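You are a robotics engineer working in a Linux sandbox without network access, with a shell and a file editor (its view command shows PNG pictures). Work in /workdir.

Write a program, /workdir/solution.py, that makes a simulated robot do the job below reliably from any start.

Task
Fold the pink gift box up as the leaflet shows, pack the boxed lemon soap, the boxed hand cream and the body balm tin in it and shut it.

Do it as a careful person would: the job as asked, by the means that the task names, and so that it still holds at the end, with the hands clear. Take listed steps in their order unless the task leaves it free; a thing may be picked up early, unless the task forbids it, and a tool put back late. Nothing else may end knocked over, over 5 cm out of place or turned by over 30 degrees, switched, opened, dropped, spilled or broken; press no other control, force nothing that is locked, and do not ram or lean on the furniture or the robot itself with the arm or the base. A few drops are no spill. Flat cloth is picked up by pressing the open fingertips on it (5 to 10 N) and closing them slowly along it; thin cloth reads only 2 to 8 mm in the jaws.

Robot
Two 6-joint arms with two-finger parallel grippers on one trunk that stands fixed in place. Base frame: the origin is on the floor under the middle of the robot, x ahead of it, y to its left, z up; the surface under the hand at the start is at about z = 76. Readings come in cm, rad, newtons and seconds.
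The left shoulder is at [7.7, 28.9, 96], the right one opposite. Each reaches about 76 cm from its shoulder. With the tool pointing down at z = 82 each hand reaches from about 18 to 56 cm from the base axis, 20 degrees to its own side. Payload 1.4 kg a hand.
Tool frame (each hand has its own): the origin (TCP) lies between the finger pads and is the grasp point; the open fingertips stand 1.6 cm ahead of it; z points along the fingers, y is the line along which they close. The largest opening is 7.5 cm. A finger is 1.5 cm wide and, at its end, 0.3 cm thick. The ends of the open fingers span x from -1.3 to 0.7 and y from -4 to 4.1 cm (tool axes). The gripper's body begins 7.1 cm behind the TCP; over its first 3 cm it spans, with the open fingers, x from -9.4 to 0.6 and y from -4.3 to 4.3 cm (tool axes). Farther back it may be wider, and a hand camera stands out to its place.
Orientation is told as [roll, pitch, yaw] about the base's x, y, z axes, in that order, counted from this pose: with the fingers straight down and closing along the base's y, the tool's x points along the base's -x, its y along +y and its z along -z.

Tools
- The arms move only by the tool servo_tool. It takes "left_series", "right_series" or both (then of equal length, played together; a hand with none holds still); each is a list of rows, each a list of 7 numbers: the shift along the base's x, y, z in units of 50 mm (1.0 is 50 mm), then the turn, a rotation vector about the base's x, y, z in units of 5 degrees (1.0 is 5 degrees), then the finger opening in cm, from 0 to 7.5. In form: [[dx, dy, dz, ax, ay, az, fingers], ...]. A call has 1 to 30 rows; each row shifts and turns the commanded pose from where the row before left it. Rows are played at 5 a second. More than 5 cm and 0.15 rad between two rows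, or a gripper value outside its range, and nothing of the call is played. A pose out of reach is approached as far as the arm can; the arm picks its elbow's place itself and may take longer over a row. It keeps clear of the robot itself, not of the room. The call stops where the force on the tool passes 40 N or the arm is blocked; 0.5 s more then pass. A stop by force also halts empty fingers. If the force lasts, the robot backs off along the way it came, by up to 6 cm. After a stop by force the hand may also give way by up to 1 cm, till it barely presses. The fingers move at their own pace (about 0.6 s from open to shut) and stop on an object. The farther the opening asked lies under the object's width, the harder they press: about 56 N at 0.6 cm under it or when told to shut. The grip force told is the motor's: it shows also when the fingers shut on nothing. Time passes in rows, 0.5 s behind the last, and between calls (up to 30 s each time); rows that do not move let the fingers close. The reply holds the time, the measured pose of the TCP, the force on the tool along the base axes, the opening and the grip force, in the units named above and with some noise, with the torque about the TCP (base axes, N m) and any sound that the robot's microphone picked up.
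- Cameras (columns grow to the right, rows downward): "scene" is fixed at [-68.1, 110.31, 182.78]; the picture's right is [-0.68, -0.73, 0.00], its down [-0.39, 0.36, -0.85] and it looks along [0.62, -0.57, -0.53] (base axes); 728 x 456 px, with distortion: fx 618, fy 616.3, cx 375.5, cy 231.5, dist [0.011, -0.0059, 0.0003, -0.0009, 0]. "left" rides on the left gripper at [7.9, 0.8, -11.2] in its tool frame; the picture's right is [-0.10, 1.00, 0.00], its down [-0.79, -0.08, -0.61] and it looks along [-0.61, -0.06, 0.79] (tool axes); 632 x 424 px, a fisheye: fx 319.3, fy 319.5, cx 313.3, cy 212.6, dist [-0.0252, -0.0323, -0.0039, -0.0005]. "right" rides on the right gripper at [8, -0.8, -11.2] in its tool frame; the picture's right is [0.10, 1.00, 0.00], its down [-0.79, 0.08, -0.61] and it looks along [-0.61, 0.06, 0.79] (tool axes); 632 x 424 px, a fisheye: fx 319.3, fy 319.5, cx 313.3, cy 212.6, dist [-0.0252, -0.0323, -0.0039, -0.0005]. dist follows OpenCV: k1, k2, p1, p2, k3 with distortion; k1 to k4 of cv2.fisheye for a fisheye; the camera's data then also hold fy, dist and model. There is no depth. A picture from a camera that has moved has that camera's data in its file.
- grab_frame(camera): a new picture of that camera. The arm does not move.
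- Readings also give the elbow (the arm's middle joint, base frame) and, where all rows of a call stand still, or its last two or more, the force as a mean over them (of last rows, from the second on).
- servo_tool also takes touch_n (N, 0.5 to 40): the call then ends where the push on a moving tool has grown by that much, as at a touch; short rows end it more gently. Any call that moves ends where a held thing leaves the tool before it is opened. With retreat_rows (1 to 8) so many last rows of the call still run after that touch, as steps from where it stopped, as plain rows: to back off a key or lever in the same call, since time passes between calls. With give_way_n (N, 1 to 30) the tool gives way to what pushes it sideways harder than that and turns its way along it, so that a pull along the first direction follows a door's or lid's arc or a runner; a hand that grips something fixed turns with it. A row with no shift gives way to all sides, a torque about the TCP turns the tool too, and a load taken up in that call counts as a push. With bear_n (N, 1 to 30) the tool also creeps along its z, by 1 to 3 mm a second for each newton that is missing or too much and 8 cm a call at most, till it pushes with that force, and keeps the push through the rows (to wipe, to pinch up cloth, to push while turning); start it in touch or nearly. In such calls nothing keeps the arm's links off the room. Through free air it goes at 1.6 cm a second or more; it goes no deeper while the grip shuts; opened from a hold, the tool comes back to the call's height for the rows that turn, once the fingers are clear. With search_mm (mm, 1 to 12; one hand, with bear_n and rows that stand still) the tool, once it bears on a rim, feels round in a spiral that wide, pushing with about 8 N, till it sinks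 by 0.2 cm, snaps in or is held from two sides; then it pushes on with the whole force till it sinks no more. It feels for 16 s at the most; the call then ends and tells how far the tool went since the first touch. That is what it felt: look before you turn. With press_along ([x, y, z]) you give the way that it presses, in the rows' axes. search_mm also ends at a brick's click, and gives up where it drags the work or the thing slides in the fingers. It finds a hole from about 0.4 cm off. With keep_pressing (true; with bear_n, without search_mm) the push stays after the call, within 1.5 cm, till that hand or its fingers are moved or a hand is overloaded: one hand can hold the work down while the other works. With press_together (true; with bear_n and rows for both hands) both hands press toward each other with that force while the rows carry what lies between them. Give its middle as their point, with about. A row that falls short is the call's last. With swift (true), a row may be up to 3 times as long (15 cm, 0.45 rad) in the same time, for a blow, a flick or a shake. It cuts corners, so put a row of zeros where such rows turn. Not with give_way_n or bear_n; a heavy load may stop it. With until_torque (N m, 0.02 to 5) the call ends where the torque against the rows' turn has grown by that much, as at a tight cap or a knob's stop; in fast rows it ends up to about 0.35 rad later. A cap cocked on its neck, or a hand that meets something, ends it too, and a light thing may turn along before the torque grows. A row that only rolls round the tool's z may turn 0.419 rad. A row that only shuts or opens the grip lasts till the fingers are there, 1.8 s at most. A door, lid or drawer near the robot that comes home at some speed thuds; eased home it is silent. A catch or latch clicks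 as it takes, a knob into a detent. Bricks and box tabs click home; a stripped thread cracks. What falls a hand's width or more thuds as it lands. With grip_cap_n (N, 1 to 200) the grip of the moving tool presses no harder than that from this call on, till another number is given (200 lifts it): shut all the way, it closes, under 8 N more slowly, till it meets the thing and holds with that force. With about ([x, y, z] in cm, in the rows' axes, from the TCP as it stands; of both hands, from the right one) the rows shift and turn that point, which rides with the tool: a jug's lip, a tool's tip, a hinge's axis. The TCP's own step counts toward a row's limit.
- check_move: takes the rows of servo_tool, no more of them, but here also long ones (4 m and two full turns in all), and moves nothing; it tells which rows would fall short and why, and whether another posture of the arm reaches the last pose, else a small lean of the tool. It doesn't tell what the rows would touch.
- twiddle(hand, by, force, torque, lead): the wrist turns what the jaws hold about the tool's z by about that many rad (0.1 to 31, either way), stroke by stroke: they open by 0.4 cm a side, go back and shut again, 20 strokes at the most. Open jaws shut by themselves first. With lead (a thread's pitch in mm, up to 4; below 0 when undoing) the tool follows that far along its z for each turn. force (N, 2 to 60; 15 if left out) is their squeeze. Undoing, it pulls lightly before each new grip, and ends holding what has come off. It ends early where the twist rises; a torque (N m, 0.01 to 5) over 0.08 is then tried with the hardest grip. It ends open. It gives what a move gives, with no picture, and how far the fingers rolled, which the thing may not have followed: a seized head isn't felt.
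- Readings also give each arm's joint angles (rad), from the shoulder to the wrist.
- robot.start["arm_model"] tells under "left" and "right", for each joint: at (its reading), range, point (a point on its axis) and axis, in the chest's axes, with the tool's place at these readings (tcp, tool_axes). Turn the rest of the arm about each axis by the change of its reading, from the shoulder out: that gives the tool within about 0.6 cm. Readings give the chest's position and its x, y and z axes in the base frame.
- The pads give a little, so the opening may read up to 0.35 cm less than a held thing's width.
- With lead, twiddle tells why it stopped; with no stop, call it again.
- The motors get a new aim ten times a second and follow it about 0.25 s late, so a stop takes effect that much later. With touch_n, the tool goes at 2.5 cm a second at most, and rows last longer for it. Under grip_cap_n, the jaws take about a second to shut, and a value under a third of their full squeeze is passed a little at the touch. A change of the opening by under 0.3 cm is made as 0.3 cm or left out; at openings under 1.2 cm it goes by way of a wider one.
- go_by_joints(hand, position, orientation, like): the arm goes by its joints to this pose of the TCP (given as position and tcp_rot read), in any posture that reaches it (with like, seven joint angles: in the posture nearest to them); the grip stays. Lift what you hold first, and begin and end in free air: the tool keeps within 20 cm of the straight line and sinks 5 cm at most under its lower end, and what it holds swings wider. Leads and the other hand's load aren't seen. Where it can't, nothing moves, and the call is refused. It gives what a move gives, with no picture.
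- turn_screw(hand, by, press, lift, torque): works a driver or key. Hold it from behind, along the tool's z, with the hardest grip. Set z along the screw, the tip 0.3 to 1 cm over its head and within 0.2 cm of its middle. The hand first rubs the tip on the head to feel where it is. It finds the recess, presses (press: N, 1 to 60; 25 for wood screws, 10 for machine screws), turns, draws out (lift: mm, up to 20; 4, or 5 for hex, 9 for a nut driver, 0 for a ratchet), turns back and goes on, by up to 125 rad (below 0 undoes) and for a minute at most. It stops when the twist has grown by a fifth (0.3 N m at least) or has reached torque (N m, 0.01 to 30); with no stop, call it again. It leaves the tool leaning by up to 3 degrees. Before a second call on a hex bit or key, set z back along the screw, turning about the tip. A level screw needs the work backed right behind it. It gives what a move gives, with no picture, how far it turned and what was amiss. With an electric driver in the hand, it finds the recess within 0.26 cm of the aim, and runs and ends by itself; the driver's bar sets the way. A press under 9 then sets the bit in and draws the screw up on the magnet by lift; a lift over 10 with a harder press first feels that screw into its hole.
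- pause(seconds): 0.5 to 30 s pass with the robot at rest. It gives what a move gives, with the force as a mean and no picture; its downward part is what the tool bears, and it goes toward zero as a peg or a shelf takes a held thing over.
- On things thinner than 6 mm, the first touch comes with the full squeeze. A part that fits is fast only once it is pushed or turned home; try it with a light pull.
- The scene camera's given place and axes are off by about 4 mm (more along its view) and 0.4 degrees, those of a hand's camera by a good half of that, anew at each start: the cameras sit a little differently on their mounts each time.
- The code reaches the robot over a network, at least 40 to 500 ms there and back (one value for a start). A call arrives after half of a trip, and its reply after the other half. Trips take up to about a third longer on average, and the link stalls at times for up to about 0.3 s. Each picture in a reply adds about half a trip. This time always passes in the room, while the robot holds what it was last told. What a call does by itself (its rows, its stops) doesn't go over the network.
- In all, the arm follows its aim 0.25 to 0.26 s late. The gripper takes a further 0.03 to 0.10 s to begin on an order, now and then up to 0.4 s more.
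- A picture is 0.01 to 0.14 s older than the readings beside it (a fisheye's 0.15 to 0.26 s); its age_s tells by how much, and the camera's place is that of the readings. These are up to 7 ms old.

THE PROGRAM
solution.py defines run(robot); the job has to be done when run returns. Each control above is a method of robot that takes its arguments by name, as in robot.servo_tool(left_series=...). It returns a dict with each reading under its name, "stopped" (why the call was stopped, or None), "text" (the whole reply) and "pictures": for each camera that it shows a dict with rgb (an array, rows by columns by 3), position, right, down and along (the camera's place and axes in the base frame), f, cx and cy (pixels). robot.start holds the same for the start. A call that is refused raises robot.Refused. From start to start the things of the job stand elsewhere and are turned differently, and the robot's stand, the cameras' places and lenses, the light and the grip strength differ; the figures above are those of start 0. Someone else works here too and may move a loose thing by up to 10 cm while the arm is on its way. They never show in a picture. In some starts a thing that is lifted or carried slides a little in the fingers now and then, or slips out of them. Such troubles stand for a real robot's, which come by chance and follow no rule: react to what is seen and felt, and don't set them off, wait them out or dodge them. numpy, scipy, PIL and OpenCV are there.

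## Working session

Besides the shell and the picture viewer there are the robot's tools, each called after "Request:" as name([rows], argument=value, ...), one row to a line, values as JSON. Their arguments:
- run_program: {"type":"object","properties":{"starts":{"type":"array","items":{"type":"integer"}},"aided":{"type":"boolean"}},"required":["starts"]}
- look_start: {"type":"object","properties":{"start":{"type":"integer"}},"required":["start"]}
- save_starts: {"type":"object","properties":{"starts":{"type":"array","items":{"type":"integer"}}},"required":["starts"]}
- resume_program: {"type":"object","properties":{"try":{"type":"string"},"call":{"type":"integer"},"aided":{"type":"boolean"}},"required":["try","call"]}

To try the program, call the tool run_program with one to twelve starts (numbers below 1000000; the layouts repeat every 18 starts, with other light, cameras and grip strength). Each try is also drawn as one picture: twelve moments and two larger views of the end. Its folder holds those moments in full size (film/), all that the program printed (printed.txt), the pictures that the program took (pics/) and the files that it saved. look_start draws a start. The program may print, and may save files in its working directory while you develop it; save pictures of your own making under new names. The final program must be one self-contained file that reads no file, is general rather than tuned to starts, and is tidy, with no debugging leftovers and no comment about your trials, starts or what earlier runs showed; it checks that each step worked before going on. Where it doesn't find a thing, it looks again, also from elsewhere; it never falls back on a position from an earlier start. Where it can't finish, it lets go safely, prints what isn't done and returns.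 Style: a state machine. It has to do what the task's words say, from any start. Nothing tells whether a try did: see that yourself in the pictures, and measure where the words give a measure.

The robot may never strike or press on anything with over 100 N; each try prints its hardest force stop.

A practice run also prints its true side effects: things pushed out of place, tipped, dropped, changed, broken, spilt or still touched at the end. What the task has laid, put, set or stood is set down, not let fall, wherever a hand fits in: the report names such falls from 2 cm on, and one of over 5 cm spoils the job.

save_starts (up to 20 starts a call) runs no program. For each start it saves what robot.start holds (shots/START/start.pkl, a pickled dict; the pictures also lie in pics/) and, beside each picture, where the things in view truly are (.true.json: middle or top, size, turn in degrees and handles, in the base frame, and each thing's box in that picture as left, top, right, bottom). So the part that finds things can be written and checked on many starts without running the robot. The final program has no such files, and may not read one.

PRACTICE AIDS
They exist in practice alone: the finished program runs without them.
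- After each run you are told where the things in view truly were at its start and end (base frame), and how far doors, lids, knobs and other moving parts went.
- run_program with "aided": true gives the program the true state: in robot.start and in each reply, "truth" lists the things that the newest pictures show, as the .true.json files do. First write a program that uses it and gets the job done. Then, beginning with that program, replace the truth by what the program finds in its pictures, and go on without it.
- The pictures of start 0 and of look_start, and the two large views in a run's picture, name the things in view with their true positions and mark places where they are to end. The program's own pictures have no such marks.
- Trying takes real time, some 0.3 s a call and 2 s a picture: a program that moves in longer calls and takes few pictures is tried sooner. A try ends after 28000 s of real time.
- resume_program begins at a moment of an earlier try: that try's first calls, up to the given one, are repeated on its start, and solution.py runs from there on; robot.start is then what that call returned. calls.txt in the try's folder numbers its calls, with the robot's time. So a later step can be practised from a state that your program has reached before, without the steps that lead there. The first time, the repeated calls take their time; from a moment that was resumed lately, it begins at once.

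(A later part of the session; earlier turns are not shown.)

View /tmp/a.png

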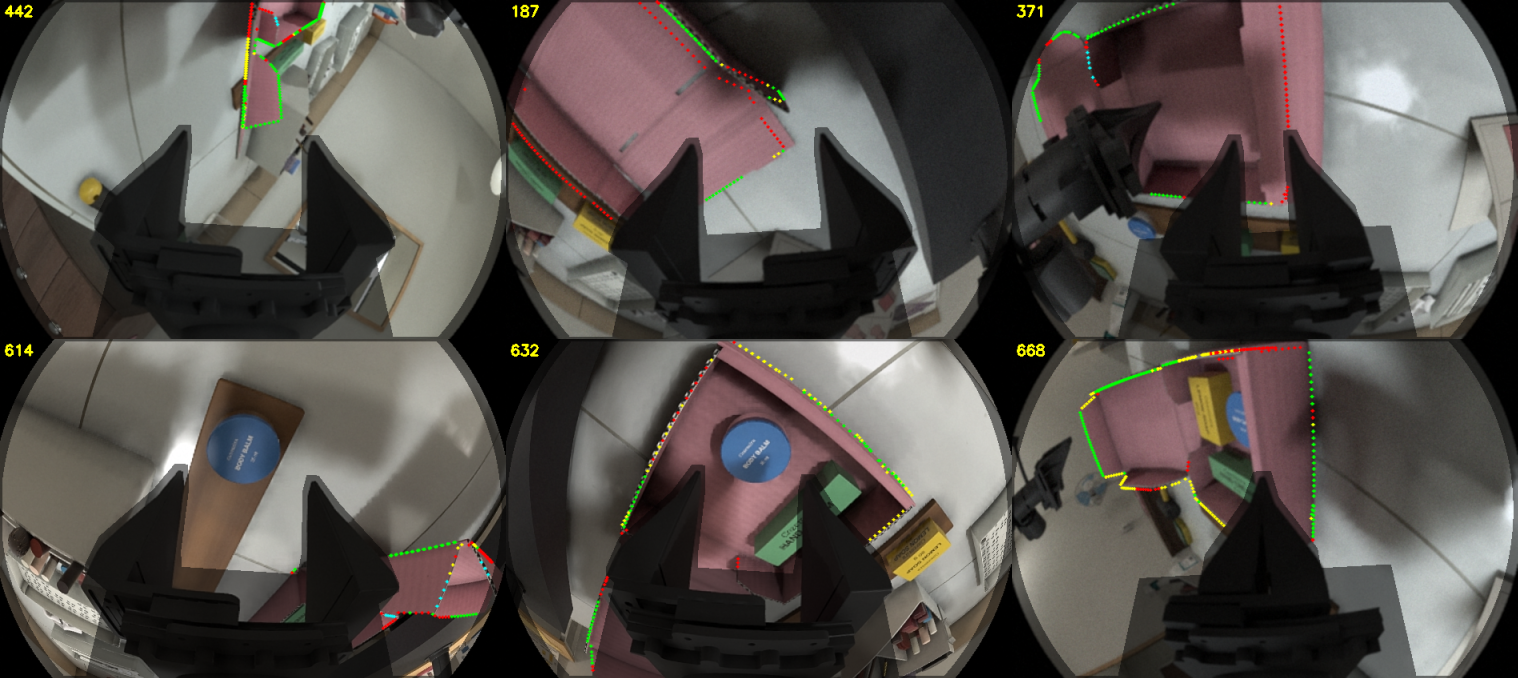

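Request:
run_program(starts=[37,45,48,40,43,46], aided=true)

```text
start 37: the program ran to its end; ended at 1067 s after 473 calls; force stops 0; side effects: none; picture: runs/080_start37/film.png
truly, at the start (base frame, cm): pink gift box middle [25.4, -6.9, 76.1], turned 172.0 degrees; boxed lemon soap middle [49.9, 7.8, 78.3], turned -89.0 degrees; pink gift box inside top [25.3, -7.1, 76.3], turned 172.0 degrees; boxed hand cream middle [49.7, -6.2, 78.3], turned -89.0 degrees; body balm tin middle [49.4, -18.7, 78.2], turned -91.0 degrees; pink gift box inner wall middle [27.8, 9.9, 76.1], turned to -0.0 degrees (shut 90.0, open 0.0); pink gift box wall top middle [27.4, 7.1, 76.1], turned to -0.0 degrees (shut 90.0, open 0.0); pink gift box front wall middle [27.0, 4.2, 76.1], turned to -0.0 degrees (shut 90.0, open 0.0); pink gift box left front ear middle [38.6, 2.6, 76.1], turned to -0.0 degrees (shut 90.0, open 0.0); pink gift box back wall middle [23.7, -18.0, 76.1], turned to -0.0 degrees (shut 90.0, open 0.0); pink gift box left back ear middle [35.3, -19.6, 76.1], turned to 0.0 degrees (shut 90.0, open 0.0); pink gift box left side middle [37.0, -8.6, 76.1], turned to 0.0 degrees (shut 90.0, open 0.0); pink gift box lid middle [22.2, -28.6, 76.1], turned to -0.0 degrees (shut 90.0, open 0.0); pink gift box right front ear middle [15.4, 5.9, 76.1], turned to -0.0 degrees (shut 90.0, open 0.0); pink gift box left lid wing middle [32.7, -30.5, 76.1], turned to 0.0 degrees (shut 90.0, open 0.0); pink gift box right side middle [13.8, -5.2, 76.1], turned to 0.0 degrees (shut 90.0, open 0.0)
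truly, at the end (base frame, cm): pink gift box middle [33.1, -2.0, 76.1], turned 177.0 degrees; boxed lemon soap middle [50.0, 7.7, 78.3], turned -88.0 degrees; pink gift box inside top [33.1, -2.1, 76.3], turned 177.0 degrees; boxed hand cream middle [50.0, -6.2, 78.3], turned -88.0 degrees; body balm tin middle [49.9, -18.7, 78.2], turned -90.0 degrees; pink gift box lid flap middle [31.9, -26.9, 91.9], turned to 55.3 degrees (shut 90.0, open 0.0); pink gift box lid middle [32.2, -20.8, 84.6], turned to -0.1 degrees (shut 90.0, open 0.0); pink gift box left lid wing middle [40.9, -20.2, 86.4], turned to 90.3 degrees (shut 90.0, open 0.0); pink gift box wall top middle [33.5, 6.4, 81.3], turned to 85.5 degrees (shut 90.0, open 0.0); pink gift box right lid wing middle [23.5, -19.3, 86.4], turned to 89.2 degrees (shut 90.0, open 0.0); pink gift box right front ear middle [27.3, 6.7, 78.7], turned to 89.6 degrees (shut 90.0, open 0.0); pink gift box front wall middle [33.6, 6.7, 78.7], turned to 89.5 degrees (shut 90.0, open 0.0); pink gift box inner wall middle [33.5, 6.0, 78.8], turned to 93.6 degrees (shut 90.0, open 0.0); pink gift box left front ear middle [39.8, 6.1, 78.8], turned to 89.6 degrees (shut 90.0, open 0.0); pink gift box right side middle [24.0, -1.5, 78.7], turned to 89.6 degrees (shut 90.0, open 0.0); gift box leaflet middle [41.8, 44.5, 89.3], turned -91.0 degrees
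truly, parts that move: pink gift box inner wall turns from 90 (shut) to 0 (open) degrees: -0 at the start, -0 to 126.9 on the way, 93.6 at the end; pink gift box wall top turns from 90 (shut) to 0 (open) degrees: -0 at the start, -0.4 to 86 on the way, 85.5 at the end; pink gift box front wall turns from 90 (shut) to 0 (open) degrees: -0 at the start, -0.1 to 91.5 on the way, 89.5 at the end; pink gift box left front ear turns from 90 (shut) to 0 (open) degrees: -0 at the start, -22.5 to 149.8 on the way, 89.6 at the end; pink gift box back wall turns from 90 (shut) to 0 (open) degrees: -0 at the start, -2 to 49.4 on the way, 39.8 at the end; pink gift box left back ear turns from 90 (shut) to 0 (open) degrees: 0 at the start, -22.5 to 150.5 on the way, 87.4 at the end; pink gift box left side turns from 90 (shut) to 0 (open) degrees: 0 at the start, 0 to 144.4 on the way, 89 at the end; pink gift box lid turns from 90 (shut) to 0 (open) degrees: -0 at the start, -1.6 to 13.1 on the way, -0.1 at the end

start 45: the program ran to its end; ended at 1173 s after 574 calls; force stops 0; side effects: none; picture: runs/080_start45/film.png
truly, at the start (base frame, cm): pink gift box middle [26.3, 5.5, 76.1], turned -175.0 degrees; boxed lemon soap middle [49.7, -7.5, 78.3], turned 83.0 degrees; pink gift box inside top [26.3, 5.3, 76.3], turned -175.0 degrees; boxed hand cream middle [52.0, 6.3, 78.3], turned 83.0 degrees; body balm tin middle [54.0, 18.7, 78.2], turned 81.0 degrees; pink gift box back wall middle [27.2, -5.7, 76.1], turned to -0.0 degrees (shut 90.0, open 0.0); pink gift box inner wall middle [24.9, 22.4, 76.1], turned to -0.0 degrees (shut 90.0, open 0.0); pink gift box wall top middle [25.1, 19.6, 76.1], turned to -0.0 degrees (shut 90.0,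 open 0.0); pink gift box left front ear middle [37.0, 17.7, 76.1], turned to -0.0 degrees (shut 90.0, open 0.0); pink gift box lid middle [28.1, -16.4, 76.1], turned to 0.0 degrees (shut 90.0, open 0.0); pink gift box front wall middle [25.3, 16.7, 76.1], turned to -0.0 degrees (shut 90.0, open 0.0); pink gift box left back ear middle [38.9, -4.7, 76.1], turned to 0.0 degrees (shut 90.0, open 0.0); pink gift box right back ear middle [15.6, -6.6, 76.1], turned to 0.0 degrees (shut 90.0, open 0.0); pink gift box left lid wing middle [38.8, -15.8, 76.1], turned to 0.0 degrees (shut 90.0, open 0.0); pink gift box right lid wing middle [17.5, -17.6, 76.1], turned to 0.0 degrees (shut 90.0, open 0.0); pink gift box left side middle [38.0, 6.5, 76.1], turned to 0.0 degrees (shut 90.0, open 0.0)
truly, at the end (base frame, cm): pink gift box wall top middle [33.1, 8.4, 81.3], turned to 84.4 degrees (shut 90.0, open 0.0); pink gift box right front ear middle [26.9, 8.4, 78.7], turned to 89.6 degrees (shut 90.0, open 0.0); pink gift box front wall middle [33.1, 8.8, 78.7], turned to 89.5 degrees (shut 90.0, open 0.0); pink gift box inner wall middle [33.1, 8.1, 78.8], turned to 94.7 degrees (shut 90.0, open 0.0); pink gift box lid flap middle [33.1, 7.6, 78.5], turned to 85.1 degrees (shut 90.0, open 0.0); pink gift box right side middle [24.1, 0.0, 78.7], turned to 90.0 degrees (shut 90.0, open 0.0); pink gift box right lid wing middle [24.5, -0.5, 78.9], turned to 88.4 degrees (shut 90.0, open 0.0); pink gift box lid middle [33.2, -0.6, 80.9], turned to 94.7 degrees (shut 90.0, open 0.0); pink gift box left side middle [42.4, 0.2, 78.7], turned to 89.7 degrees (shut 90.0, open 0.0); gift box leaflet middle [38.8, 48.6, 89.3], turned -81.0 degrees; pink gift box back wall middle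 [33.3, -8.7, 78.7], turned to 87.7 degrees (shut 90.0, open 0.0); gift board middle [51.7, 4.9, 76.5], turned 81.0 degrees; rubber mallet middle [58.0, -48.5, 78.9], turned 2.0 degrees
truly, parts that move: pink gift box back wall turns from 90 (shut) to 0 (open) degrees: -0 at the start, -2 to 90.5 on the way, 87.7 at the end; pink gift box inner wall turns from 90 (shut) to 0 (open) degrees: -0 at the start, -0 to 127.7 on the way, 94.7 at the end; pink gift box wall top turns from 90 (shut) to 0 (open) degrees: -0 at the start, -0 to 86 on the way, 84.4 at the end; pink gift box left front ear turns from 90 (shut) to 0 (open) degrees: -0 at the start, -21.1 to 148.7 on the way, 89.6 at the end; pink gift box lid turns from 90 (shut) to 0 (open) degrees: 0 at the start, -1.3 to 94.7 on the way, 94.7 at the end; pink gift box front wall turns from 90 (shut) to 0 (open) degrees: -0 at the start, -0.1 to 91.1 on the way, 89.5 at the end; pink gift box left back ear turns from 90 (shut) to 0 (open) degrees: 0 at the start, -21 to 150.5 on the way, 89.5 at the end; pink gift box right back ear turns from 90 (shut) to 0 (open) degrees: 0 at the start, -15 to 150.1 on the way, 89.5 at the end

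start 48: the program ran to its end; ended at 1110 s after 541 calls; force stops 1, the hardest at 40 N; side effects: none; picture: runs/080_start48/film.png
truly, at the start (base frame, cm): pink gift box middle [33.8, -4.4, 76.1], turned 158.0 degrees; boxed lemon soap middle [54.6, -5.2, 78.3], turned -90.0 degrees; pink gift box inside top [33.7, -4.5, 76.3], turned 158.0 degrees; boxed hand cream middle [54.1, -19.2, 78.3], turned -90.0 degrees; body balm tin middle [53.6, -31.7, 78.2], turned -92.0 degrees; pink gift box right front ear middle [27.3, 10.5, 76.1], turned to -0.0 degrees (shut 90.0, open 0.0); pink gift box right side middle [23.0, 0.1, 76.1], turned to 0.0 degrees (shut 90.0, open 0.0); pink gift box front wall middle [38.1, 6.0, 76.1], turned to -0.0 degrees (shut 90.0, open 0.0); pink gift box wall top middle [39.2, 8.7, 76.1], turned to -0.0 degrees (shut 90.0, open 0.0); pink gift box inner wall middle [40.3, 11.3, 76.1], turned to -0.0 degrees (shut 90.0, open 0.0); pink gift box lid middle [25.5, -24.6, 76.1], turned to 0.0 degrees (shut 90.0, open 0.0); pink gift box left lid wing middle [35.2, -29.0, 76.1], turned to 0.0 degrees (shut 90.0, open 0.0); pink gift box right back ear middle [18.7, -10.2, 76.1], turned to 0.0 degrees (shut 90.0, open 0.0); pink gift box back wall middle [29.5, -14.8, 76.1], turned to -0.0 degrees (shut 90.0, open 0.0); pink gift box left back ear middle [40.4, -19.2, 76.1], turned to 0.0 degrees (shut 90.0, open 0.0); pink gift box lid flap middle [21.6, -34.1, 76.1], turned to 0.0 degrees (shut 90.0, open 0.0)
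truly, at the end (base frame, cm): pink gift box middle [31.9, -8.1, 76.1], turned 177.0 degrees; pink gift box wall top middle [32.3, 0.2, 81.3], turned to 82.1 degrees (shut 90.0, open 0.0); pink gift box right front ear middle [26.1, 0.5, 78.7], turned to 89.6 degrees (shut 90.0, open 0.0); pink gift box back wall middle [31.4, -16.8, 78.7], turned to 89.5 degrees (shut 90.0, open 0.0); pink gift box front wall middle [32.4, 0.5, 78.7], turned to 89.5 degrees (shut 90.0, open 0.0); pink gift box inner wall middle [32.3, -0.2, 78.8], turned to 97.0 degrees (shut 90.0, open 0.0); pink gift box right back ear middle [25.2, -16.1, 78.7], turned to 89.6 degrees (shut 90.0, open 0.0); gift box leaflet middle [39.2, 43.9, 89.3], turned -100.0 degrees; pink gift box lid middle [31.9, -8.7, 81.0], turned to 92.2 degrees (shut 90.0, open 0.0); pink gift box right side middle [22.8, -7.6, 78.7], turned to 89.8 degrees (shut 90.0, open 0.0); pink gift box right lid wing middle [23.2, -7.9, 79.0], turned to 89.5 degrees (shut 90.0, open 0.0); pink gift box left lid wing middle [40.6, -8.9, 79.0], turned to 90.5 degrees (shut 90.0, open 0.0); pink gift box left side middle [41.1, -8.6, 78.7], turned to 89.4 degrees (shut 90.0, open 0.0); gift board middle [54.7, -17.7, 76.5], turned -94.0 degrees
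truly, parts that move: pink gift box right front ear turns from 90 (shut) to 0 (open) degrees: -0 at the start, -9.4 to 152 on the way, 89.6 at the end; pink gift box right side turns from 90 (shut) to 0 (open) degrees: 0 at the start, 0 to 139.1 on the way, 89.8 at the end; pink gift box front wall turns from 90 (shut) to 0 (open) degrees: -0 at the start, -1.4 to 90.5 on the way, 89.5 at the end; pink gift box wall top turns from 90 (shut) to 0 (open) degrees: -0 at the start, -0 to 83.7 on the way, 82.1 at the end; pink gift box inner wall turns from 90 (shut) to 0 (open) degrees: -0 at the start, -0 to 126.7 on the way, 97 at the end; pink gift box lid turns from 90 (shut) to 0 (open) degrees: 0 at the start, -0.8 to 92.2 on the way, 92.2 at the end; pink gift box left lid wing turns from 90 (shut) to 0 (open) degrees: 0 at the start, -0.1 to 156.5 on the way, 90.5 at the end; pink gift box right back ear turns from 90 (shut) to 0 (open) degrees: 0 at the start, -9.4 to 149.9 on the way, 89.6 at the end

start 40: the program ran to its end; ended at 1112 s after 553 calls; force stops 2, the hardest at 40 N; side effects: none; picture: runs/080_start40/film.png
truly, at the start (base frame, cm): pink gift box middle [29.9, -6.0, 76.1], turned -161.0 degrees; boxed lemon soap middle [55.3, -19.2, 78.3], turned 87.0 degrees; pink gift box inside top [30.0, -6.2, 76.3], turned -161.0 degrees; boxed hand cream middle [56.5, -5.3, 78.3], turned 87.0 degrees; body balm tin middle [57.6, 7.2, 78.2], turned 85.0 degrees; pink gift box back wall middle [33.6, -16.6, 76.1], turned to -0.0 degrees (shut 90.0, open 0.0); pink gift box inner wall middle [24.5, 10.1, 76.1], turned to -0.0 degrees (shut 90.0, open 0.0); pink gift box left front ear middle [37.4, 8.4, 76.1], turned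 to -0.0 degrees (shut 90.0, open 0.0); pink gift box wall top middle [25.4, 7.4, 76.1], turned to -0.0 degrees (shut 90.0, open 0.0); pink gift box lid middle [37.0, -26.8, 76.1], turned to 0.0 degrees (shut 90.0, open 0.0); pink gift box front wall middle [26.3, 4.6, 76.1], turned to -0.0 degrees (shut 90.0, open 0.0); pink gift box left back ear middle [44.6, -12.8, 76.1], turned to 0.0 degrees (shut 90.0, open 0.0); pink gift box right back ear middle [22.5, -20.3, 76.1], turned to 0.0 degrees (shut 90.0, open 0.0); pink gift box left lid wing middle [47.2, -23.6, 76.1], turned to 0.0 degrees (shut 90.0, open 0.0); pink gift box right lid wing middle [27.0, -30.5, 76.1], turned to 0.0 degrees (shut 90.0, open 0.0); pink gift box left side middle [41.0, -2.2, 76.1], turned to 0.0 degrees (shut 90.0, open 0.0)
truly, at the end (base frame, cm): pink gift box middle [33.1, -2.5, 76.1], turned 180.0 degrees; pink gift box wall top middle [33.1, 5.9, 81.3], turned to 81.9 degrees (shut 90.0, open 0.0); pink gift box right front ear middle [26.9, 5.9, 78.7], turned to 89.6 degrees (shut 90.0, open 0.0); pink gift box front wall middle [33.1, 6.2, 78.7], turned to 89.5 degrees (shut 90.0, open 0.0); pink gift box inner wall middle [33.1, 5.5, 78.8], turned to 97.2 degrees (shut 90.0, open 0.0); pink gift box right side middle [23.9, -2.5, 78.7], turned to 89.6 degrees (shut 90.0, open 0.0); pink gift box right lid wing middle [24.4, -2.8, 78.9], turned to 89.1 degrees (shut 90.0, open 0.0); pink gift box lid middle [33.1, -3.0, 80.9], turned to 92.6 degrees (shut 90.0, open 0.0); pink gift box back wall middle [33.1, -11.2, 78.7], turned to 89.6 degrees (shut 90.0, open 0.0); pink gift box right back ear middle [26.8, -10.8, 78.7], turned to 89.6 degrees (shut 90.0, open 0.0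); pink gift box left lid wing middle [41.8, -2.8, 78.9], turned to 89.9 degrees (shut 90.0, open 0.0); pink gift box left side middle [42.3, -2.5, 78.7], turned to 89.5 degrees (shut 90.0, open 0.0); gift box leaflet middle [44.2, 50.7, 89.3], turned -104.0 degrees; gift board middle [56.1, -6.8, 76.5], turned 84.0 degrees
truly, parts that move: pink gift box back wall turns from 90 (shut) to 0 (open) degrees: -0 at the start, -2.2 to 90.5 on the way, 89.6 at the end; pink gift box inner wall turns from 90 (shut) to 0 (open) degrees: -0 at the start, -0 to 126.9 on the way, 97.2 at the end; pink gift box left front ear turns from 90 (shut) to 0 (open) degrees: -0 at the start, -28.8 to 147.4 on the way, 89.6 at the end; pink gift box wall top turns from 90 (shut) to 0 (open) degrees: -0 at the start, -0.2 to 83.3 on the way, 81.9 at the end; pink gift box lid turns from 90 (shut) to 0 (open) degrees: 0 at the start, -1.4 to 92.6 on the way, 92.6 at the end; pink gift box front wall turns from 90 (shut) to 0 (open) degrees: -0 at the start, -0.1 to 90.6 on the way, 89.5 at the end; pink gift box left back ear turns from 90 (shut) to 0 (open) degrees: 0 at the start, -28.7 to 146.8 on the way, 89.6 at the end; pink gift box right back ear turns from 90 (shut) to 0 (open) degrees: 0 at the start, -18.3 to 149.8 on the way, 89.6 at the end

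start 43: the program ran to its end; ended at 966 s after 517 calls; force stops 0; side effects: none; picture: runs/080_start43/film.png
truly, at the start (base frame, cm): pink gift box middle [31.6, 9.5, 76.1], turned -171.0 degrees; boxed lemon soap middle [56.9, 20.9, 78.3], turned -89.0 degrees; pink gift box inside top [31.7, 9.3, 76.3], turned -171.0 degrees; boxed hand cream middle [56.7, 6.9, 78.3], turned -89.0 degrees; body balm tin middle [56.5, -5.6, 78.2], turned -91.0 degrees; pink gift box right back ear middle [21.9, -3.4, 76.1], turned to 0.0 degrees (shut 90.0, open 0.0); pink gift box back wall middle [33.5, -1.6, 76.1], turned to -0.0 degrees (shut 90.0, open 0.0); pink gift box right lid wing middle [24.7, -14.2, 76.1], turned to 0.0 degrees (shut 90.0, open 0.0); pink gift box lid middle [35.2, -12.1, 76.1], turned to 0.0 degrees (shut 90.0, open 0.0); pink gift box wall top middle [29.3, 23.4, 76.1], turned to -0.0 degrees (shut 90.0, open 0.0); pink gift box inner wall middle [28.9, 26.2, 76.1], turned to -0.0 degrees (shut 90.0, open 0.0); pink gift box front wall middle [29.8, 20.6, 76.1], turned to -0.0 degrees (shut 90.0, open 0.0); pink gift box right side middle [20.1, 7.6, 76.1], turned to 0.0 degrees (shut 90.0, open 0.0); pink gift box left front ear middle [41.3, 22.5, 76.1], turned to -0.0 degrees (shut 90.0, open 0.0); pink gift box right front ear middle [18.3, 18.7, 76.1], turned to -0.0 degrees (shut 90.0, open 0.0); pink gift box left back ear middle [45.0, 0.4, 76.1], turned to 0.0 degrees (shut 90.0, open 0.0)
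truly, at the end (base frame, cm): pink gift box middle [33.1, -0.5, 76.1], turned -180.0 degrees; pink gift box wall top middle [33.0, 7.9, 81.3], turned to 84.8 degrees (shut 90.0, open 0.0); pink gift box right front ear middle [26.8, 7.8, 78.7], turned to 89.6 degrees (shut 90.0, open 0.0); pink gift box front wall middle [33.0, 8.2, 78.7], turned to 89.5 degrees (shut 90.0, open 0.0); pink gift box inner wall middle [33.0, 7.5, 78.8], turned to 94.4 degrees (shut 90.0, open 0.0); pink gift box lid flap middle [33.0, 7.0, 78.8], turned to 86.1 degrees (shut 90.0, open 0.0); pink gift box right side middle [23.9, -0.6, 78.7], turned to 89.5 degrees (shut 90.0, open 0.0); pink gift box right lid wing middle [24.3, -1.0, 79.1], turned to 88.2 degrees (shut 90.0, open 0.0); pink gift box lid middle [33.1, -1.2, 81.1], turned to 93.6 degrees (shut 90.0, open 0.0); pink gift box left side middle [42.3, -0.4, 78.7], turned to 89.5 degrees (shut 90.0, open 0.0); pink gift box back wall middle [33.2, -9.3, 78.7], turned to 87.6 degrees (shut 90.0, open 0.0); pink gift box right back ear middle [26.8, -8.9, 78.7], turned to 89.4 degrees (shut 90.0, open 0.0); gift board middle [56.7, 8.4, 76.5], turned -91.0 degrees; rubber mallet middle [63.0, -38.5, 78.9], turned 2.0 degrees
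truly, parts that move: pink gift box right back ear turns from 90 (shut) to 0 (open) degrees: 0 at the start, -6.2 to 150.5 on the way, 89.4 at the end; pink gift box back wall turns from 90 (shut) to 0 (open) degrees: -0 at the start, -1.9 to 90.5 on the way, 87.6 at the end; pink gift box right lid wing turns from 90 (shut) to 0 (open) degrees: 0 at the start, -0.9 to 152.9 on the way, 88.2 at the end; pink gift box lid turns from 90 (shut) to 0 (open) degrees: 0 at the start, -1.7 to 93.7 on the way, 93.6 at the end; pink gift box wall top turns from 90 (shut) to 0 (open) degrees: -0 at the start, -0.1 to 86.8 on the way, 84.8 at the end; pink gift box inner wall turns from 90 (shut) to 0 (open) degrees: -0 at the start, -0 to 126 on the way, 94.4 at the end; pink gift box front wall turns from 90 (shut) to 0 (open) degrees: -0 at the start, -0.1 to 91.3 on the way, 89.5 at the end; pink gift box right side turns from 90 (shut) to 0 (open) degrees: 0 at the start, 0 to 137.6 on the way, 89.5 at the end

start 46: the program ran to its end; ended at 1014 s after 542 calls; force stops 0; side effects: none; picture: runs/080_start46/film.png
truly, at the start (base frame, cm): pink gift box middle [37.6, 6.0, 76.1], turned 151.0 degrees; boxed lemon soap middle [62.5, 15.8, 78.3], turned -86.0 degrees; pink gift box inside top [37.5, 5.9, 76.3], turned 151.0 degrees; boxed hand cream middle [62.9, 1.8, 78.3], turned -86.0 degrees; body balm tin middle [63.2, -10.7, 78.2], turned -88.0 degrees; pink gift box right side middle [27.3, 11.7, 76.1], turned to 0.0 degrees (shut 90.0, open 0.0); pink gift box lid middle [26.9, -13.1, 76.1], turned to -0.0 degrees (shut 90.0, open 0.0); pink gift box back wall middle [32.1, -3.8, 76.1], turned to -0.0 degrees (shut 90.0, open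 0.0); pink gift box right front ear middle [32.8, 21.5, 76.1], turned to -0.0 degrees (shut 90.0, open 0.0); pink gift box left lid wing middle [36.0, -18.6, 76.1], turned to 0.0 degrees (shut 90.0, open 0.0); pink gift box left back ear middle [42.3, -9.4, 76.1], turned to 0.0 degrees (shut 90.0, open 0.0); pink gift box front wall middle [43.0, 15.8, 76.1], turned to -0.0 degrees (shut 90.0, open 0.0); pink gift box wall top middle [44.4, 18.3, 76.1], turned to -0.0 degrees (shut 90.0, open 0.0); pink gift box right back ear middle [21.9, 2.0, 76.1], turned to 0.0 degrees (shut 90.0, open 0.0); pink gift box right lid wing middle [17.4, -8.2, 76.1], turned to 0.0 degrees (shut 90.0, open 0.0); pink gift box lid flap middle [21.9, -22.1, 76.1], turned to 0.0 degrees (shut 90.0, open 0.0)
truly, at the end (base frame, cm): pink gift box middle [32.5, -2.2, 76.1], turned 178.0 degrees; pink gift box wall top middle [32.8, 6.2, 81.3], turned to 81.4 degrees (shut 90.0, open 0.0); pink gift box right front ear middle [26.6, 6.4, 78.7], turned to 89.6 degrees (shut 90.0, open 0.0); pink gift box front wall middle [32.8, 6.5, 78.7], turned to 89.5 degrees (shut 90.0, open 0.0); pink gift box inner wall middle [32.8, 5.8, 78.8], turned to 97.7 degrees (shut 90.0, open 0.0); pink gift box right side middle [23.3, -1.8, 78.7], turned to 89.6 degrees (shut 90.0, open 0.0); pink gift box right lid wing middle [23.8, -2.1, 79.0], turned to 89.1 degrees (shut 90.0, open 0.0); pink gift box lid middle [32.5, -2.7, 81.0], turned to 92.1 degrees (shut 90.0, open 0.0); pink gift box back wall middle [32.1, -10.8, 78.7], turned to 89.5 degrees (shut 90.0, open 0.0); pink gift box right back ear middle [25.9, -10.2, 78.7], turned to 89.6 degrees (shut 90.0, open 0.0); pink gift box left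 side middle [41.7, -2.5, 78.7], turned to 89.4 degrees (shut 90.0, open 0.0); gift box leaflet middle [43.0, 52.1, 89.3], turned -83.0 degrees
truly, parts that move: pink gift box right side turns from 90 (shut) to 0 (open) degrees: 0 at the start, 0 to 138.1 on the way, 89.6 at the end; pink gift box lid turns from 90 (shut) to 0 (open) degrees: -0 at the start, -1.8 to 92.1 on the way, 92.1 at the end; pink gift box back wall turns from 90 (shut) to 0 (open) degrees: -0 at the start, -2 to 90.5 on the way, 89.5 at the end; pink gift box right front ear turns from 90 (shut) to 0 (open) degrees: -0 at the start, -7.2 to 150.4 on the way, 89.6 at the end; pink gift box left lid wing turns from 90 (shut) to 0 (open) degrees: 0 at the start, -0.2 to 154.9 on the way, 89.7 at the end; pink gift box left back ear turns from 90 (shut) to 0 (open) degrees: 0 at the start, -18.8 to 150 on the way, 89.6 at the end; pink gift box front wall turns from 90 (shut) to 0 (open) degrees: -0 at the start, -0.1 to 91.6 on the way, 89.5 at the end; pink gift box wall top turns from 90 (shut) to 0 (open) degrees: -0 at the start, -0 to 83 on the way, 81.4 at the end
```

```bash
cd /workdir; cat > dev/brief.sh <<'E'
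#!/bin/bash
# one line per start: ops, plus troubles
for d in /workdir/runs/$(printf %03d $1)_start${2:-*}; do echo "== ${d##*/}"; grep -E "^> |^## RECOVER|Setback|Stopped|While|FORCE|UNSEEN|TEXT|^END|Error" $d/log.txt | grep -v "heard: click" | sed -E 's/^> ([a-z_]+).* (@[0-9]+) t[0-9]+$/\1\2/' | awk '/^[a-z_]+@/{printf "%s ",$0;next}{print "\n   " substr($0,1,170)}' | sed 's/loosen/lo/g;s/_side/S/g;s/turn_ear/ear/g;s/carry_box/carry/g;s/drag_blank/drag/g;s/_front/F/g;s/pack_good/pack/g;s/fold_//g;s/level_wall_top/level/;s/hold_tray/hold/g' | grep -v '^$'; done
E
chmod +x dev/brief.sh; dev/brief.sh 80; tail -25 runs/080_start37/log.txt | cut -c1-160
```

```text
== 080_start37
drag@16 lo_farS@24 lo_farS@37 liftS@50 creaseS@70 carry@81 lo_nearS@96 carry@115 liftS@127 carry@148 creaseS@164 carry@179 ear@194 ear@212 
     ? Ffe 1/15 sd1.6 62/87 UNSEEN
     ? Ffe 1/15 sd1.6 62/87 UNSEEN
ear@229 ear@247 loF@261 prefoldF@286 rollF@307 clickF@329 level@342 carry@351 raise_lid@364 hold@364 hold@378 wing@383 wing@398 hold@412 flap@418 
     ? f 6/26 sd7.7 55/55 UNSEEN
     ? f 6/26 sd7.7 55/55 UNSEEN
   Stopped: packing the hand cream was tried 10 times. Not done: the goods are packed; the lid is shut.
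   END PACK calls 473 sim 1067 real 986 fw90 wt86 iw94 bw40 f55 Fs89? Ffe90 Fbe87? Fw90 Ns90 Nfe90? Nbe87? Nw89
== 080_start40
drag@16 lo_farS@24 lo_farS@37 liftS@50 creaseS@72 carry@83 lo_nearS@97 liftS@116 creaseS@138 carry@149 ear@164 
     TEXT 173 stopped in row 4 (right hand): the force on the tool passed its limit at 40 N (the readings are from after the stop); the commanded pose is now the me
   Setback: stopped in row 4 (right hand): the force on the tool passed its limit at 40 N (the readings are from after the stop); the commanded pose is now the measured one.
   ## RECOVER @173 t335 bw1 Fs86 Ffe-13? Fbe-13 Ns86 Nfe30 Nbe-6 Nw1 [34.3 -8.8  0. ]
ear@186 ear@203 ear@217 ear@235 loF@249 prefoldF@273 rollF@295 clickF@317 level@330 carry@339 raise_lid@351 hold@351 hold@366 wing@370 wing@385 hold@399 flap@404 pack@425 pack@443 pack@461 pack@479 
   Setback: the lemon soap is not in the fingers.
   ## RECOVER @484 t984 fw90? wt83 iw96? bw39 f58? Fs89 Ffe90? Fbe85 Fw90 Ns90? Nfe90 Nbe87? Nw89? [33.1 -2.2 -3. ]
pack@499 shut_lid@517 lid_stays_shut@547 
   END DONE calls 553 sim 1112 real 999 fw90 wt82 iw97 bw90 l93 f88 Fs90? Ffe90 Fbe90? Fw90? Ns90 Nfe90 Nbe90 Nw89
== 080_start43
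drag@16 drag@25 lo_farS@34 lo_farS@47 liftS@62 creaseS@84 carry@95 lo_nearS@110 liftS@129 creaseS@151 carry@162 ear@177 
     ? Nfe 3/9 sd1.2 88/87 UNSEEN
     ? Nfe 3/9 sd1.2 88/87 UNSEEN
ear@196 
     ? Ffe 1/15 sd1.5 52/86 UNSEEN
     ? Ffe 1/15 sd1.5 52/86 UNSEEN
ear@213 ear@231 loF@245 prefoldF@270 rollF@290 
     TEXT 307 stopped in row 4 (left hand): the held thing left the tool; the commanded pose is now the measured one
clickF@313 level@324 raise_lid@333 hold@333 
     ? bw 9/24 sd2.8 39/-2 UNSEEN
     ? bw 9/24 sd2.8 39/-2 UNSEEN
hold@349 wing@353 wing@368 hold@382 flap@387 
     ? f 4/26 sd7.7 55/57 UNSEEN
     ? f 4/26 sd7.7 55/57 UNSEEN
pack@407 
     TEXT 416 stopped in row 12 (left hand): the held thing left the tool; the commanded pose is now the measured one
   Setback: stopped in row 12 (left hand): the held thing left the tool; the commanded pose is now the measured one.
   ## RECOVER @416 t796 fw89 wt86 iw93 bw38 f57 Fs89 Ffe90 Fbe86 Fw90 Ns90 Nfe90? Nbe87? Nw88? [32.9 -2.  -3. ]
pack@427 pack@444 pack@462 shut_lid@479 lid_stays_shut@511 
   END DONE calls 517 sim 966 real 912 fw90 wt85 iw94 bw88 l94 f86 Fs90 Ffe90 Fbe89 Fw90 Ns90 Nfe90? Nbe89 Nw88
== 080_start45
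drag@16 drag@24 lo_farS@32 lo_farS@47 drag@62 lo_farS@70 liftS@83 creaseS@104 carry@115 lo_nearS@129 liftS@148 carry@167 carry@180 creaseS@192 carry@207 ear@221 ear@238 
     ? Ffe 1/15 sd2.3 69/86 UNSEEN
     ? Ffe 1/15 sd2.3 69/86 UNSEEN
ear@253 ear@271 loF@285 prefoldF@310 rollF@331 
     TEXT 349 stopped in row 3 (left hand): the held thing left the tool; the commanded pose is now the measured one
     TEXT 351 stopped in row 2 (left hand): the held thing left the tool; the commanded pose is now the measured one
     TEXT 352 stopped in row 1 (left hand): the held thing left the tool; the commanded pose is now the measured one
clickF@356 level@369 carry@378 raise_lid@390 hold@390 hold@404 wing@409 wing@423 hold@437 flap@443 pack@462 pack@487 pack@521 shut_lid@536 lid_stays_shut@568 
   END DONE calls 574 sim 1173 real 1137 fw90 wt84 iw95 bw88? l95 f85 Fs90 Ffe90 Fbe90? Fw89 Ns90 Nfe90? Nbe90? Nw88
== 080_start46
drag@16 drag@24 lo_farS@32 lo_farS@45 liftS@57 creaseS@78 carry@89 lo_nearS@103 liftS@122 creaseS@144 carry@155 ear@169 ear@186 
     ? Ffe 4/15 sd1.0 95/87 UNSEEN
     ? Ffe 4/15 sd1.0 95/87 UNSEEN
ear@204 ear@222 loF@236 carry@261 prefoldF@276 rollF@298 clickF@320 level@333 carry@344 raise_lid@356 hold@356 
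     ? bw 10/24 sd2.7 39/-2 UNSEEN
     ? bw 10/24 sd2.7 39/-2 UNSEEN
hold@372 wing@377 wing@391 hold@405 flap@411 pack@429 pack@449 pack@469 pack@488 shut_lid@505 lid_stays_shut@536 
   END DONE calls 542 sim 1014 real 953 fw90 wt81 iw98 bw90 l92 f88 Fs89? Ffe90 Fbe90 Fw90? Ns90 Nfe90 Nbe90? Nw89
== 080_start48
lo_farS@16 lo_farS@29 liftS@42 creaseS@64 carry@75 lo_nearS@89 liftS@108 creaseS@130 carry@141 ear@156 
     TEXT 165 stopped in row 3 (right hand): the force on the tool passed its limit at 40 N (the readings are from after the stop); the commanded pose is now the me
   Setback: stopped in row 3 (right hand): the force on the tool passed its limit at 40 N (the readings are from after the stop); the commanded pose is now the measured one.
   ## RECOVER @165 t331 bw1 Fs84 Ffe-8? Fbe-8 Ns86 Nfe31 Nw1 [ 34.3 -11.2   1. ]
ear@178 
     ? Nfe 4/9 sd1.4 90/88 UNSEEN
     ? Nfe 4/9 sd1.4 90/88 UNSEEN
     ? Nfe 3/8 sd2.1 93/88 UNSEEN
     ? Nfe 3/8 sd2.1 93/88 UNSEEN
ear@199 ear@212 ear@231 loF@245 carry@269 prefoldF@282 rollF@302 
     TEXT 320 stopped in row 3 (left hand): the held thing left the tool; the commanded pose is now the measured one
clickF@325 level@338 carry@349 raise_lid@363 hold@363 hold@377 wing@381 wing@395 hold@409 flap@415 pack@434 pack@455 pack@472 carry@490 shut_lid@503 lid_stays_shut@535 
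   END DONE calls 541 sim 1110 real 1004 fw90 wt82 iw97 bw90 l92 f88 Fs89? Ffe90 Fbe90 Fw90? Ns90? Nfe90 Nbe90 Nw90?
  look@439 r 143/186 s4 e[-0.4  0.   0.7] 
  good hand cream [ 49.8  -6.1  76.8 -87.9] [50.0, -6.2, 78.3] -88.0 0
  look@442 r 110/132 s2 e[-0.4 -0.   0.6] 
  good hand cream None [50.0, -6.2, 78.3] -88.0 0
  good hand cream [49.2 -6.  76.8 91.9] [50.0, -6.2, 78.3] -88.0 0
  look@446 r 104/126 s1 e[-0.4 -0.   0.6] 
  good hand cream [50.  -6.1 76.4 94.8] [50.0, -6.2, 78.3] -88.0 0
  look@449 r 147/176 s1 e[-0.4  0.   0.6] 
  good hand cream [49.7 -6.  76.6 91.9] [50.0, -6.2, 78.3] -88.0 0
  look@452 r 111/134 s1 e[-0.4  0.   0.6] 
  good hand cream None [50.0, -6.2, 78.3] -88.0 0
  good hand cream [49.1 -6.  76.8 91.1] [50.0, -6.2, 78.3] -88.0 0
  look@456 r 106/128 s0 e[-0.4  0.   0.6] 
  good hand cream [50.  -6.2 76.3 94.6] [50.0, -6.2, 78.3] -88.0 0
  look@459 r 146/176 s1 e[-0.4  0.   0.6] 
  good hand cream [49.7 -6.  76.5 91.9] [50.0, -6.2, 78.3] -88.0 0
  look@462 r 113/135 s1 e[-0.4  0.   0.6] 
  good hand cream None [50.0, -6.2, 78.3] -88.0 0
  good hand cream [49.1 -6.  76.8 91.4] [50.0, -6.2, 78.3] -88.0 0
  look@466 r 105/131 s0 e[-0.4  0.   0.6] 
  good hand cream [50.  -6.2 76.3 94.7] [50.0, -6.2, 78.3] -88.0 0
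  look@469 r 156/180 s1 e[-0.4  0.   0.6] 
  good hand cream [49.7 -6.  76.5 91.8] [50.0, -6.2, 78.3] -88.0 0
Stopped: packing the hand cream was tried 10 times. Not done: the goods are packed; the lid is shut.
END PACK calls 473 sim 1067 real 986 fw90 wt86 iw94 bw40 f55 Fs89? Ffe90 Fbe87? Fw90 Ns90 Nfe90? Nbe87? Nw89
```

```bash
cd /workdir; cat src/g_pack.py src/c_world.py
```

```text
# ---------------------------------------------------------------- packing

GRASP_HEIGHT, CARRY_HEIGHT = .7, 8.
SPOTS = {CREAM: ((5, 0, 90),), TIN: tuple((-2.8, 3.5, a) for a in range(0, 180, 30)), SOAP: ((-2.5, -3.8, 0), (-3.3, -3.2, 90))}
OTHER_SPOTS = tuple(itertools.product(np.arange(-4.5, 5, 1.5), np.arange(-5, 5, 1.5), (0, 90)))
TABLE_SPOTS = tuple(itertools.product((14, 16, 18), range(-24, 25, 4), range(0, 180, 30)))
FREE_FLOOR = np.array([(-7.6, -8), (7.6, 6.9)])


class Grasp(NamedTuple):
    """How an arm is to take a good (base frame) and where it is to set it down (the box's axes)."""
    arm: Arm
    tip: np.ndarray
    R: np.ndarray
    spot: Goal


def grasp_axes(azimuth, across, along):
    """A hand that closes across some direction, tipped across and along that direction (degrees)."""
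    return rz(rad(azimuth)) @ rx(rad(across)) @ ry(rad(along)) @ DOWN


def on_free_floor(box, good, pose):
    """Whether a good lies in the box where neither the wings nor the flap will meet it."""
    points = box.local(good.outline(pose))
    return (points[:, :2] > FREE_FLOOR[0]).all() and (points[:, :2] < FREE_FLOOR[1]).all() and points[:, 2].max() < 4.4


def find_spot(bot, arm, good, along, things, spots):
    """The roomiest of these spots at which a hand that is tipped so far can set the good down, or None."""
    box, others = bot.box, np.vstack([b for name, b in bot.things.items() if name != good.name] + [TRUNK])
    card, found = box.surface(), []
    for u, v, angle in spots:
        pose = np.r_[box.world(vec(u, v, .3)), box.state[2] + rad(angle)]
        body, at = good.balls(pose)[:, :3], vec(u, v, .3 + GRASP_HEIGHT)
        handy = norm(pose[:2] - SHOULDER[arm.name]) < 48 and cdist(body, card).min() > 3.5
        if (handy or on_free_floor(box, good, pose)) and cdist(body, others[:, :3]).min() > 2.9:
            for R in (grasp_axes(angle + flip, 0, along) for flip in (0, 180)):
                postures, margins = zip(*(arm.solve(at + rise * UP, R) for rise in (0, 3, 7)))
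                if min(margins) > .13:
                    gap = min(arm.gap(q, good.size[1] + 1, things) for q in postures)
                    found.append((min(gap, 1.3) + .1 * min(*margins, .5), Goal(at, R)))
    room, spot = max(found, key=lambda entry: entry[0], default=(0, None))
    return spot if room > .45 else None


def plan_grasp(bot, good, pose, arms):
    """The most upright way to take a good and put it in the box or, if it lies far off, nearer by; or None."""
    card = bot.box.surface(rims=True)
    things = np.vstack([balls(card[card[:, 2] > TABLE + .6], .14), TRUNK,
                        *(b for name, b in bot.things.items() if name not in (good.name, 'strip'))])
    tip, opening = pose[:3] + GRASP_HEIGHT * UP, min(OPEN, good.size[1] + 2)
    azimuths = range(0, 360, 15) if good.round else (deg(pose[3]), deg(pose[3]) + 180)
    most = 0 if good.round else deg(np.arctan(1.6 / good.size[1]))
    far_off = min(norm(pose[:2] - SHOULDER[h]) for h in HANDS) > 51
    choices = [(SPOTS[good], 0), (OTHER_SPOTS, 50)] + [(TABLE_SPOTS, 7)] * int(far_off)
    ways = [way for way in itertools.product(range(-24, 25, 3), range(-40, 41, 5), choices) if abs(way[0]) <= most]
    spot_for = functools.lru_cache(None)(lambda arm, along, spots: find_spot(bot, arm, good, along, things, spots))
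    for across, along, (spots, _) in sorted(ways, key=lambda way: abs(way[0]) + .3 * abs(way[1]) + way[2][1]):
        found = []
        for arm, azimuth in itertools.product(arms, azimuths):
            R = grasp_axes(azimuth, across, along)
            postures, margins = zip(*(arm.reach(tip + rise * UP, R) for rise in (0, 5)))
            if (min(margins) > .08 and (hand_corners(opening)[8:] @ R.T + tip)[:, 2].min() > TABLE + 1.5
                    and min(arm.gap(q, opening, things) for q in postures) > .3 and spot_for(arm, along, spots)):
                found.append((min(margins), Grasp(arm, tip, R, spot_for(arm, along, spots))))
        if found:
            return max(found, key=lambda entry: entry[0])[1]
    return None


def in_box_axes(box, tip, R):
    return Goal(box.local(tip), box.axes.T @ R)


def raised(goal, height):
    return goal._replace(at=goal.at + height * UP)


def pack_good(bot, good, grasp):
    """Take a good from where the hand hovers over it, and set it down in the box."""
    arm, width, spot = grasp.arm, good.size[1], grasp.spot
    goal = in_box_axes(bot.box, grasp.tip, grasp.R)

    def check_hold():
        if abs(arm.width - width) > .8:
            raise Setback(f'the {good.name} is not in the fingers')

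    arm.follow(raised(goal, 2.5), speed=2, repeats=1)
    arm.follow(goal, speed=1.5, tolerance=.3, repeats=2)
    arm.grip(SHUT, 25, rows=6)
    check_hold()
    arm.load = (good.outline(vec(0, 0, -GRASP_HEIGHT, np.arctan2(grasp.R[1, 0], grasp.R[0, 0])))) @ grasp.R
    del bot.things[good.name]
    arm.move(raised(goal, 2.5), speed=1)
    check_hold()
    arm.move(Goal(vec(*goal.at[:2] - 3 * unit(goal.at[:2]), CARRY_HEIGHT), goal.R), speed=2)
    check_hold()
    arm.fly(vec(*spot.at[:2], CARRY_HEIGHT), spot.R, floor=CARRY_HEIGHT - 1)
    check_hold()
    before = bot.box.place
    arm.glance()
    if norm(bot.box.place - before) > 1:
        arm.fly(vec(*spot.at[:2], CARRY_HEIGHT), spot.R, floor=CARRY_HEIGHT - 1)
    arm.follow(raised(spot, 6), raised(spot, 3), speed=2, repeats=1)
    arm.follow(spot, speed=1, repeats=1)
    check_hold()
    arm.load = arm.load[:0]
    arm.grip(width + 1, rows=3)
    arm.move(raised(spot, 7), speed=2.5)


def draw_nearer(bot, good, pose):
    """Hook a fingertip behind one end of a good and draw that end toward the robot."""
    arm = bot.left if pose[1] > 0 else bot.right
    toward = unit(np.r_[SHOULDER[arm.name] - pose[:2], 0])
    along = polar(U, V, deg(pose[3]))
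    along *= np.sign(along @ toward) * (not good.round)
    behind = unit(-toward + (toward @ along) * along)
    start = pose[:3] + along * (good.size[0] / 2 - 1.2) + behind * (good.size[1] / 2 + 1.5) + 1. * UP
    end = start - behind * (1.5 + .5 * good.size[0])
    things = np.vstack([b for name, b in bot.things.items() if name not in (good.name, 'strip')])
    for lean, yaw in itertools.product(range(10, 56, 5), (90, -90, 0)):
        R = rz(np.arctan2(-toward[1], -toward[0])) @ hand(yaw, lean)
        postures, margins = zip(*(arm.reach(p, R) for p in (start + 4 * UP, start, end)))
        if min(margins) > .08 and min(arm.gap(q, SHUT, things) for q in postures) > 0:
            start, end = (in_box_axes(bot.box, p, R) for p in (start, end))
            bot.other(arm).park()
            arm.fly(*raised(start, 4)[:2], opening=SHUT)
            arm.follow(raised(start, 2.5), start, repeats=2)
            arm.follow(*(start._replace(at=p) for p in np.linspace(start.at, end.at, 4)[1:]), repeats=1)
            arm.move(Goal(end.at + .2 * (start.at - end.at) + UP, end.R), raised(end, 6))
            return arm
    raise Setback(f'the {good.name} is out of reach')


# ---------------------------------------------------------------- the leaflet and the goods

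DRAWINGS = ((-14.8, 5.5, 3.2), (-2.3, 5.2, 3.6), (12.8, 4.6, 3.4), (-14.8, 14.5, 2), (-4.7, 14.3, 2), (6, 14, 2.2),
            (15.8, 14, 2.3), (-14.8, 23.2, 1.8), (-5, 23.2, 1.8), (5.3, 23.2, 1.8), (15.3, 23.6, 2))


def on_easel(spots):
    """Points of the leaflet (across, up its slope) from the middle of its easel."""
    return np.c_[.48 * spots[:, 1] - 9.65, -spots[:, 0], .88 * spots[:, 1]]


def find_leaflet(views):
    """Balls that cover the leaflet and the foot of its easel, found by its pink drawings; None if it is not seen."""
    spots = grid(np.arange(-20, 20.1, 1), np.arange(1, 28, 1.14))
    outside = np.min([norm(spots - (a, b), axis=1) - r for a, b, r in DRAWINGS], axis=0)
    weights = (outside < 0) / (outside < 0).sum() - (outside > 2) / (outside > 2).sum()
    pose, score = search(views, on_easel(spots), weights, vec(44, 50, 0), (18, 22, rad(30)))
    if score < .4:
        return None
    points = np.vstack([on_easel(grid(np.linspace(-21, 21, 22), np.linspace(0, 30, 16))),
                        grid(np.linspace(-9.6, 9.6, 11), [-21], [0])])
    return balls(points @ rz(pose[2]).T + vec(*pose[:2], TABLE), .8)


class Good(NamedTuple):
    """A thing to pack: its size, the hues and least saturation of its coloured part, and where that part begins."""
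    name: str
    size: tuple
    hues: tuple
    saturation: float
    coloured_from: float = 0.

    @property
    def round(self):
        return self.size[0] == self.size[1]

    def outline(self, pose, lowest=0.):
        """Points along its upper and lower rim for a pose (x, y, z of its foot, turn)."""
        rim = np.array([polar(U, V, a) for a in range(0, 360, 15)]) if self.round else grid((-1, 0, 1), (-1, 0, 1), [0])
        points = np.vstack([rim * self.size / 2 + z * UP for z in (lowest, self.size[2])])
        return points @ rz(pose[3]).T + pose[:3]

    def balls(self, pose):
        across = (np.linspace(-s / 2 + 1, s / 2 - 1, int(s / 1.2)) for s in self.size[:2])
        points = grid(*across, [self.size[2] - 1])
        points = points[norm(points[:, :2], axis=1) < (1.8 if self.round else 9)]
        return balls(points @ rz(pose[3]).T + pose[:3], 1.1)


CREAM = Good('hand cream', (11.5, 3, 2.6), (85, 170), .17)
SOAP = Good('lemon soap', (7.5, 4.8, 2.6), (37, 62), .45)
TIN = Good('body balm tin', (5.2, 5.2, 2.4), (195, 235), .28, 1.4)
GOODS = (CREAM, TIN, SOAP)
COMPASS = np.array([polar(U, V, a)[:2] for a in range(0, 360, 10)])


class Patch(NamedTuple):
    """A patch of colour in a view: how far it reaches in each direction in which its end is seen."""
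    view: View
    middle: np.ndarray
    directions: np.ndarray
    reach: np.ndarray


def patches(view, good):
    hue, saturation, value = np.moveaxis(cv2.cvtColor(cv2.GaussianBlur(view.rgb, (0, 0), .7), cv2.COLOR_RGB2HSV), 2, 0)
    mask = (hue > good.hues[0]) & (hue < good.hues[1]) & (saturation > good.saturation) & (value > 22)
    mask = cv2.morphologyEx(mask.astype(np.uint8), cv2.MORPH_OPEN, np.ones((2, 2), np.uint8), anchor=(0, 0))
    count, labels = cv2.connectedComponents(cv2.morphologyEx(mask, cv2.MORPH_CLOSE, np.ones((7, 7), np.uint8)))
    found = []
    for label in range(1, count):
        pixels = np.argwhere(labels == label)[:, ::-1]
        if len(pixels) >= 50:
            along = pixels @ COMPASS.T
            seen = read(view.clear, pixels[along.argmax(0)] + 2 * COMPASS, 0) > 0
            found.append(Patch(view, pixels.mean(0), COMPASS[seen], along.max(0)[seen] + .5))
    return [patch for patch in found if len(patch.reach) >= 16]


def fit_good(good, seen, start, height):
    """The pose at which a good fills these patches, and its misfit (cm); its foot is at about some height."""
    def misfit(pose):
        points = good.outline(pose, good.coloured_from)
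        return np.concatenate([((p.view.project(points) @ p.directions.T).max(0) - p.reach)
                               * norm(start - p.view.position) / p.view.picture['f'] for p in seen])

    limits = vec(-np.inf, -np.inf, height - .8, -np.inf), vec(np.inf, np.inf, height + .5, np.inf)
    fits = [least_squares(lambda pose: np.r_[misfit(pose), 2 * (pose[2] - height)], vec(*start[:2], height, rad(a)),
                          bounds=limits, loss='soft_l1', f_scale=.3, max_nfev=20)
            for a in ((0,) if good.round else (0, 60, 120))]
    pose = min(fits, key=lambda fit: fit.cost).x
    return pose, np.sqrt(np.mean(misfit(pose) ** 2))


def find_good(good, views, around, radius, height):
    """The pose of a good that lies within a radius of some place, or None if the views do not show it."""
    def spot(patch):
        return patch.view.floor_point(patch.middle, height + .8 * good.size[2])

    seen = [patch for view in views for patch in patches(view, good) if norm(spot(patch)[:2] - around[:2]) < radius]
    fits = [(*fit_good(good, [patch], spot(patch), height), patch) for patch in seen]
    fits = [(pose, misfit, patch) for pose, misfit, patch in fits if misfit < .35]
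    if not fits:
        return None
    best = min(fits, key=lambda fit: fit[1] + .01 * norm(fit[0][:2] - around[:2]) + .005 * norm(fit[0][:3] - fit[2].view.position))[0]
    same = [patch for pose, _, patch in fits if norm(pose[:2] - best[:2]) < 3 and patch.view.locate]
    return fit_good(good, same, best[:3], height)[0] if len(same) > 1 else best
```

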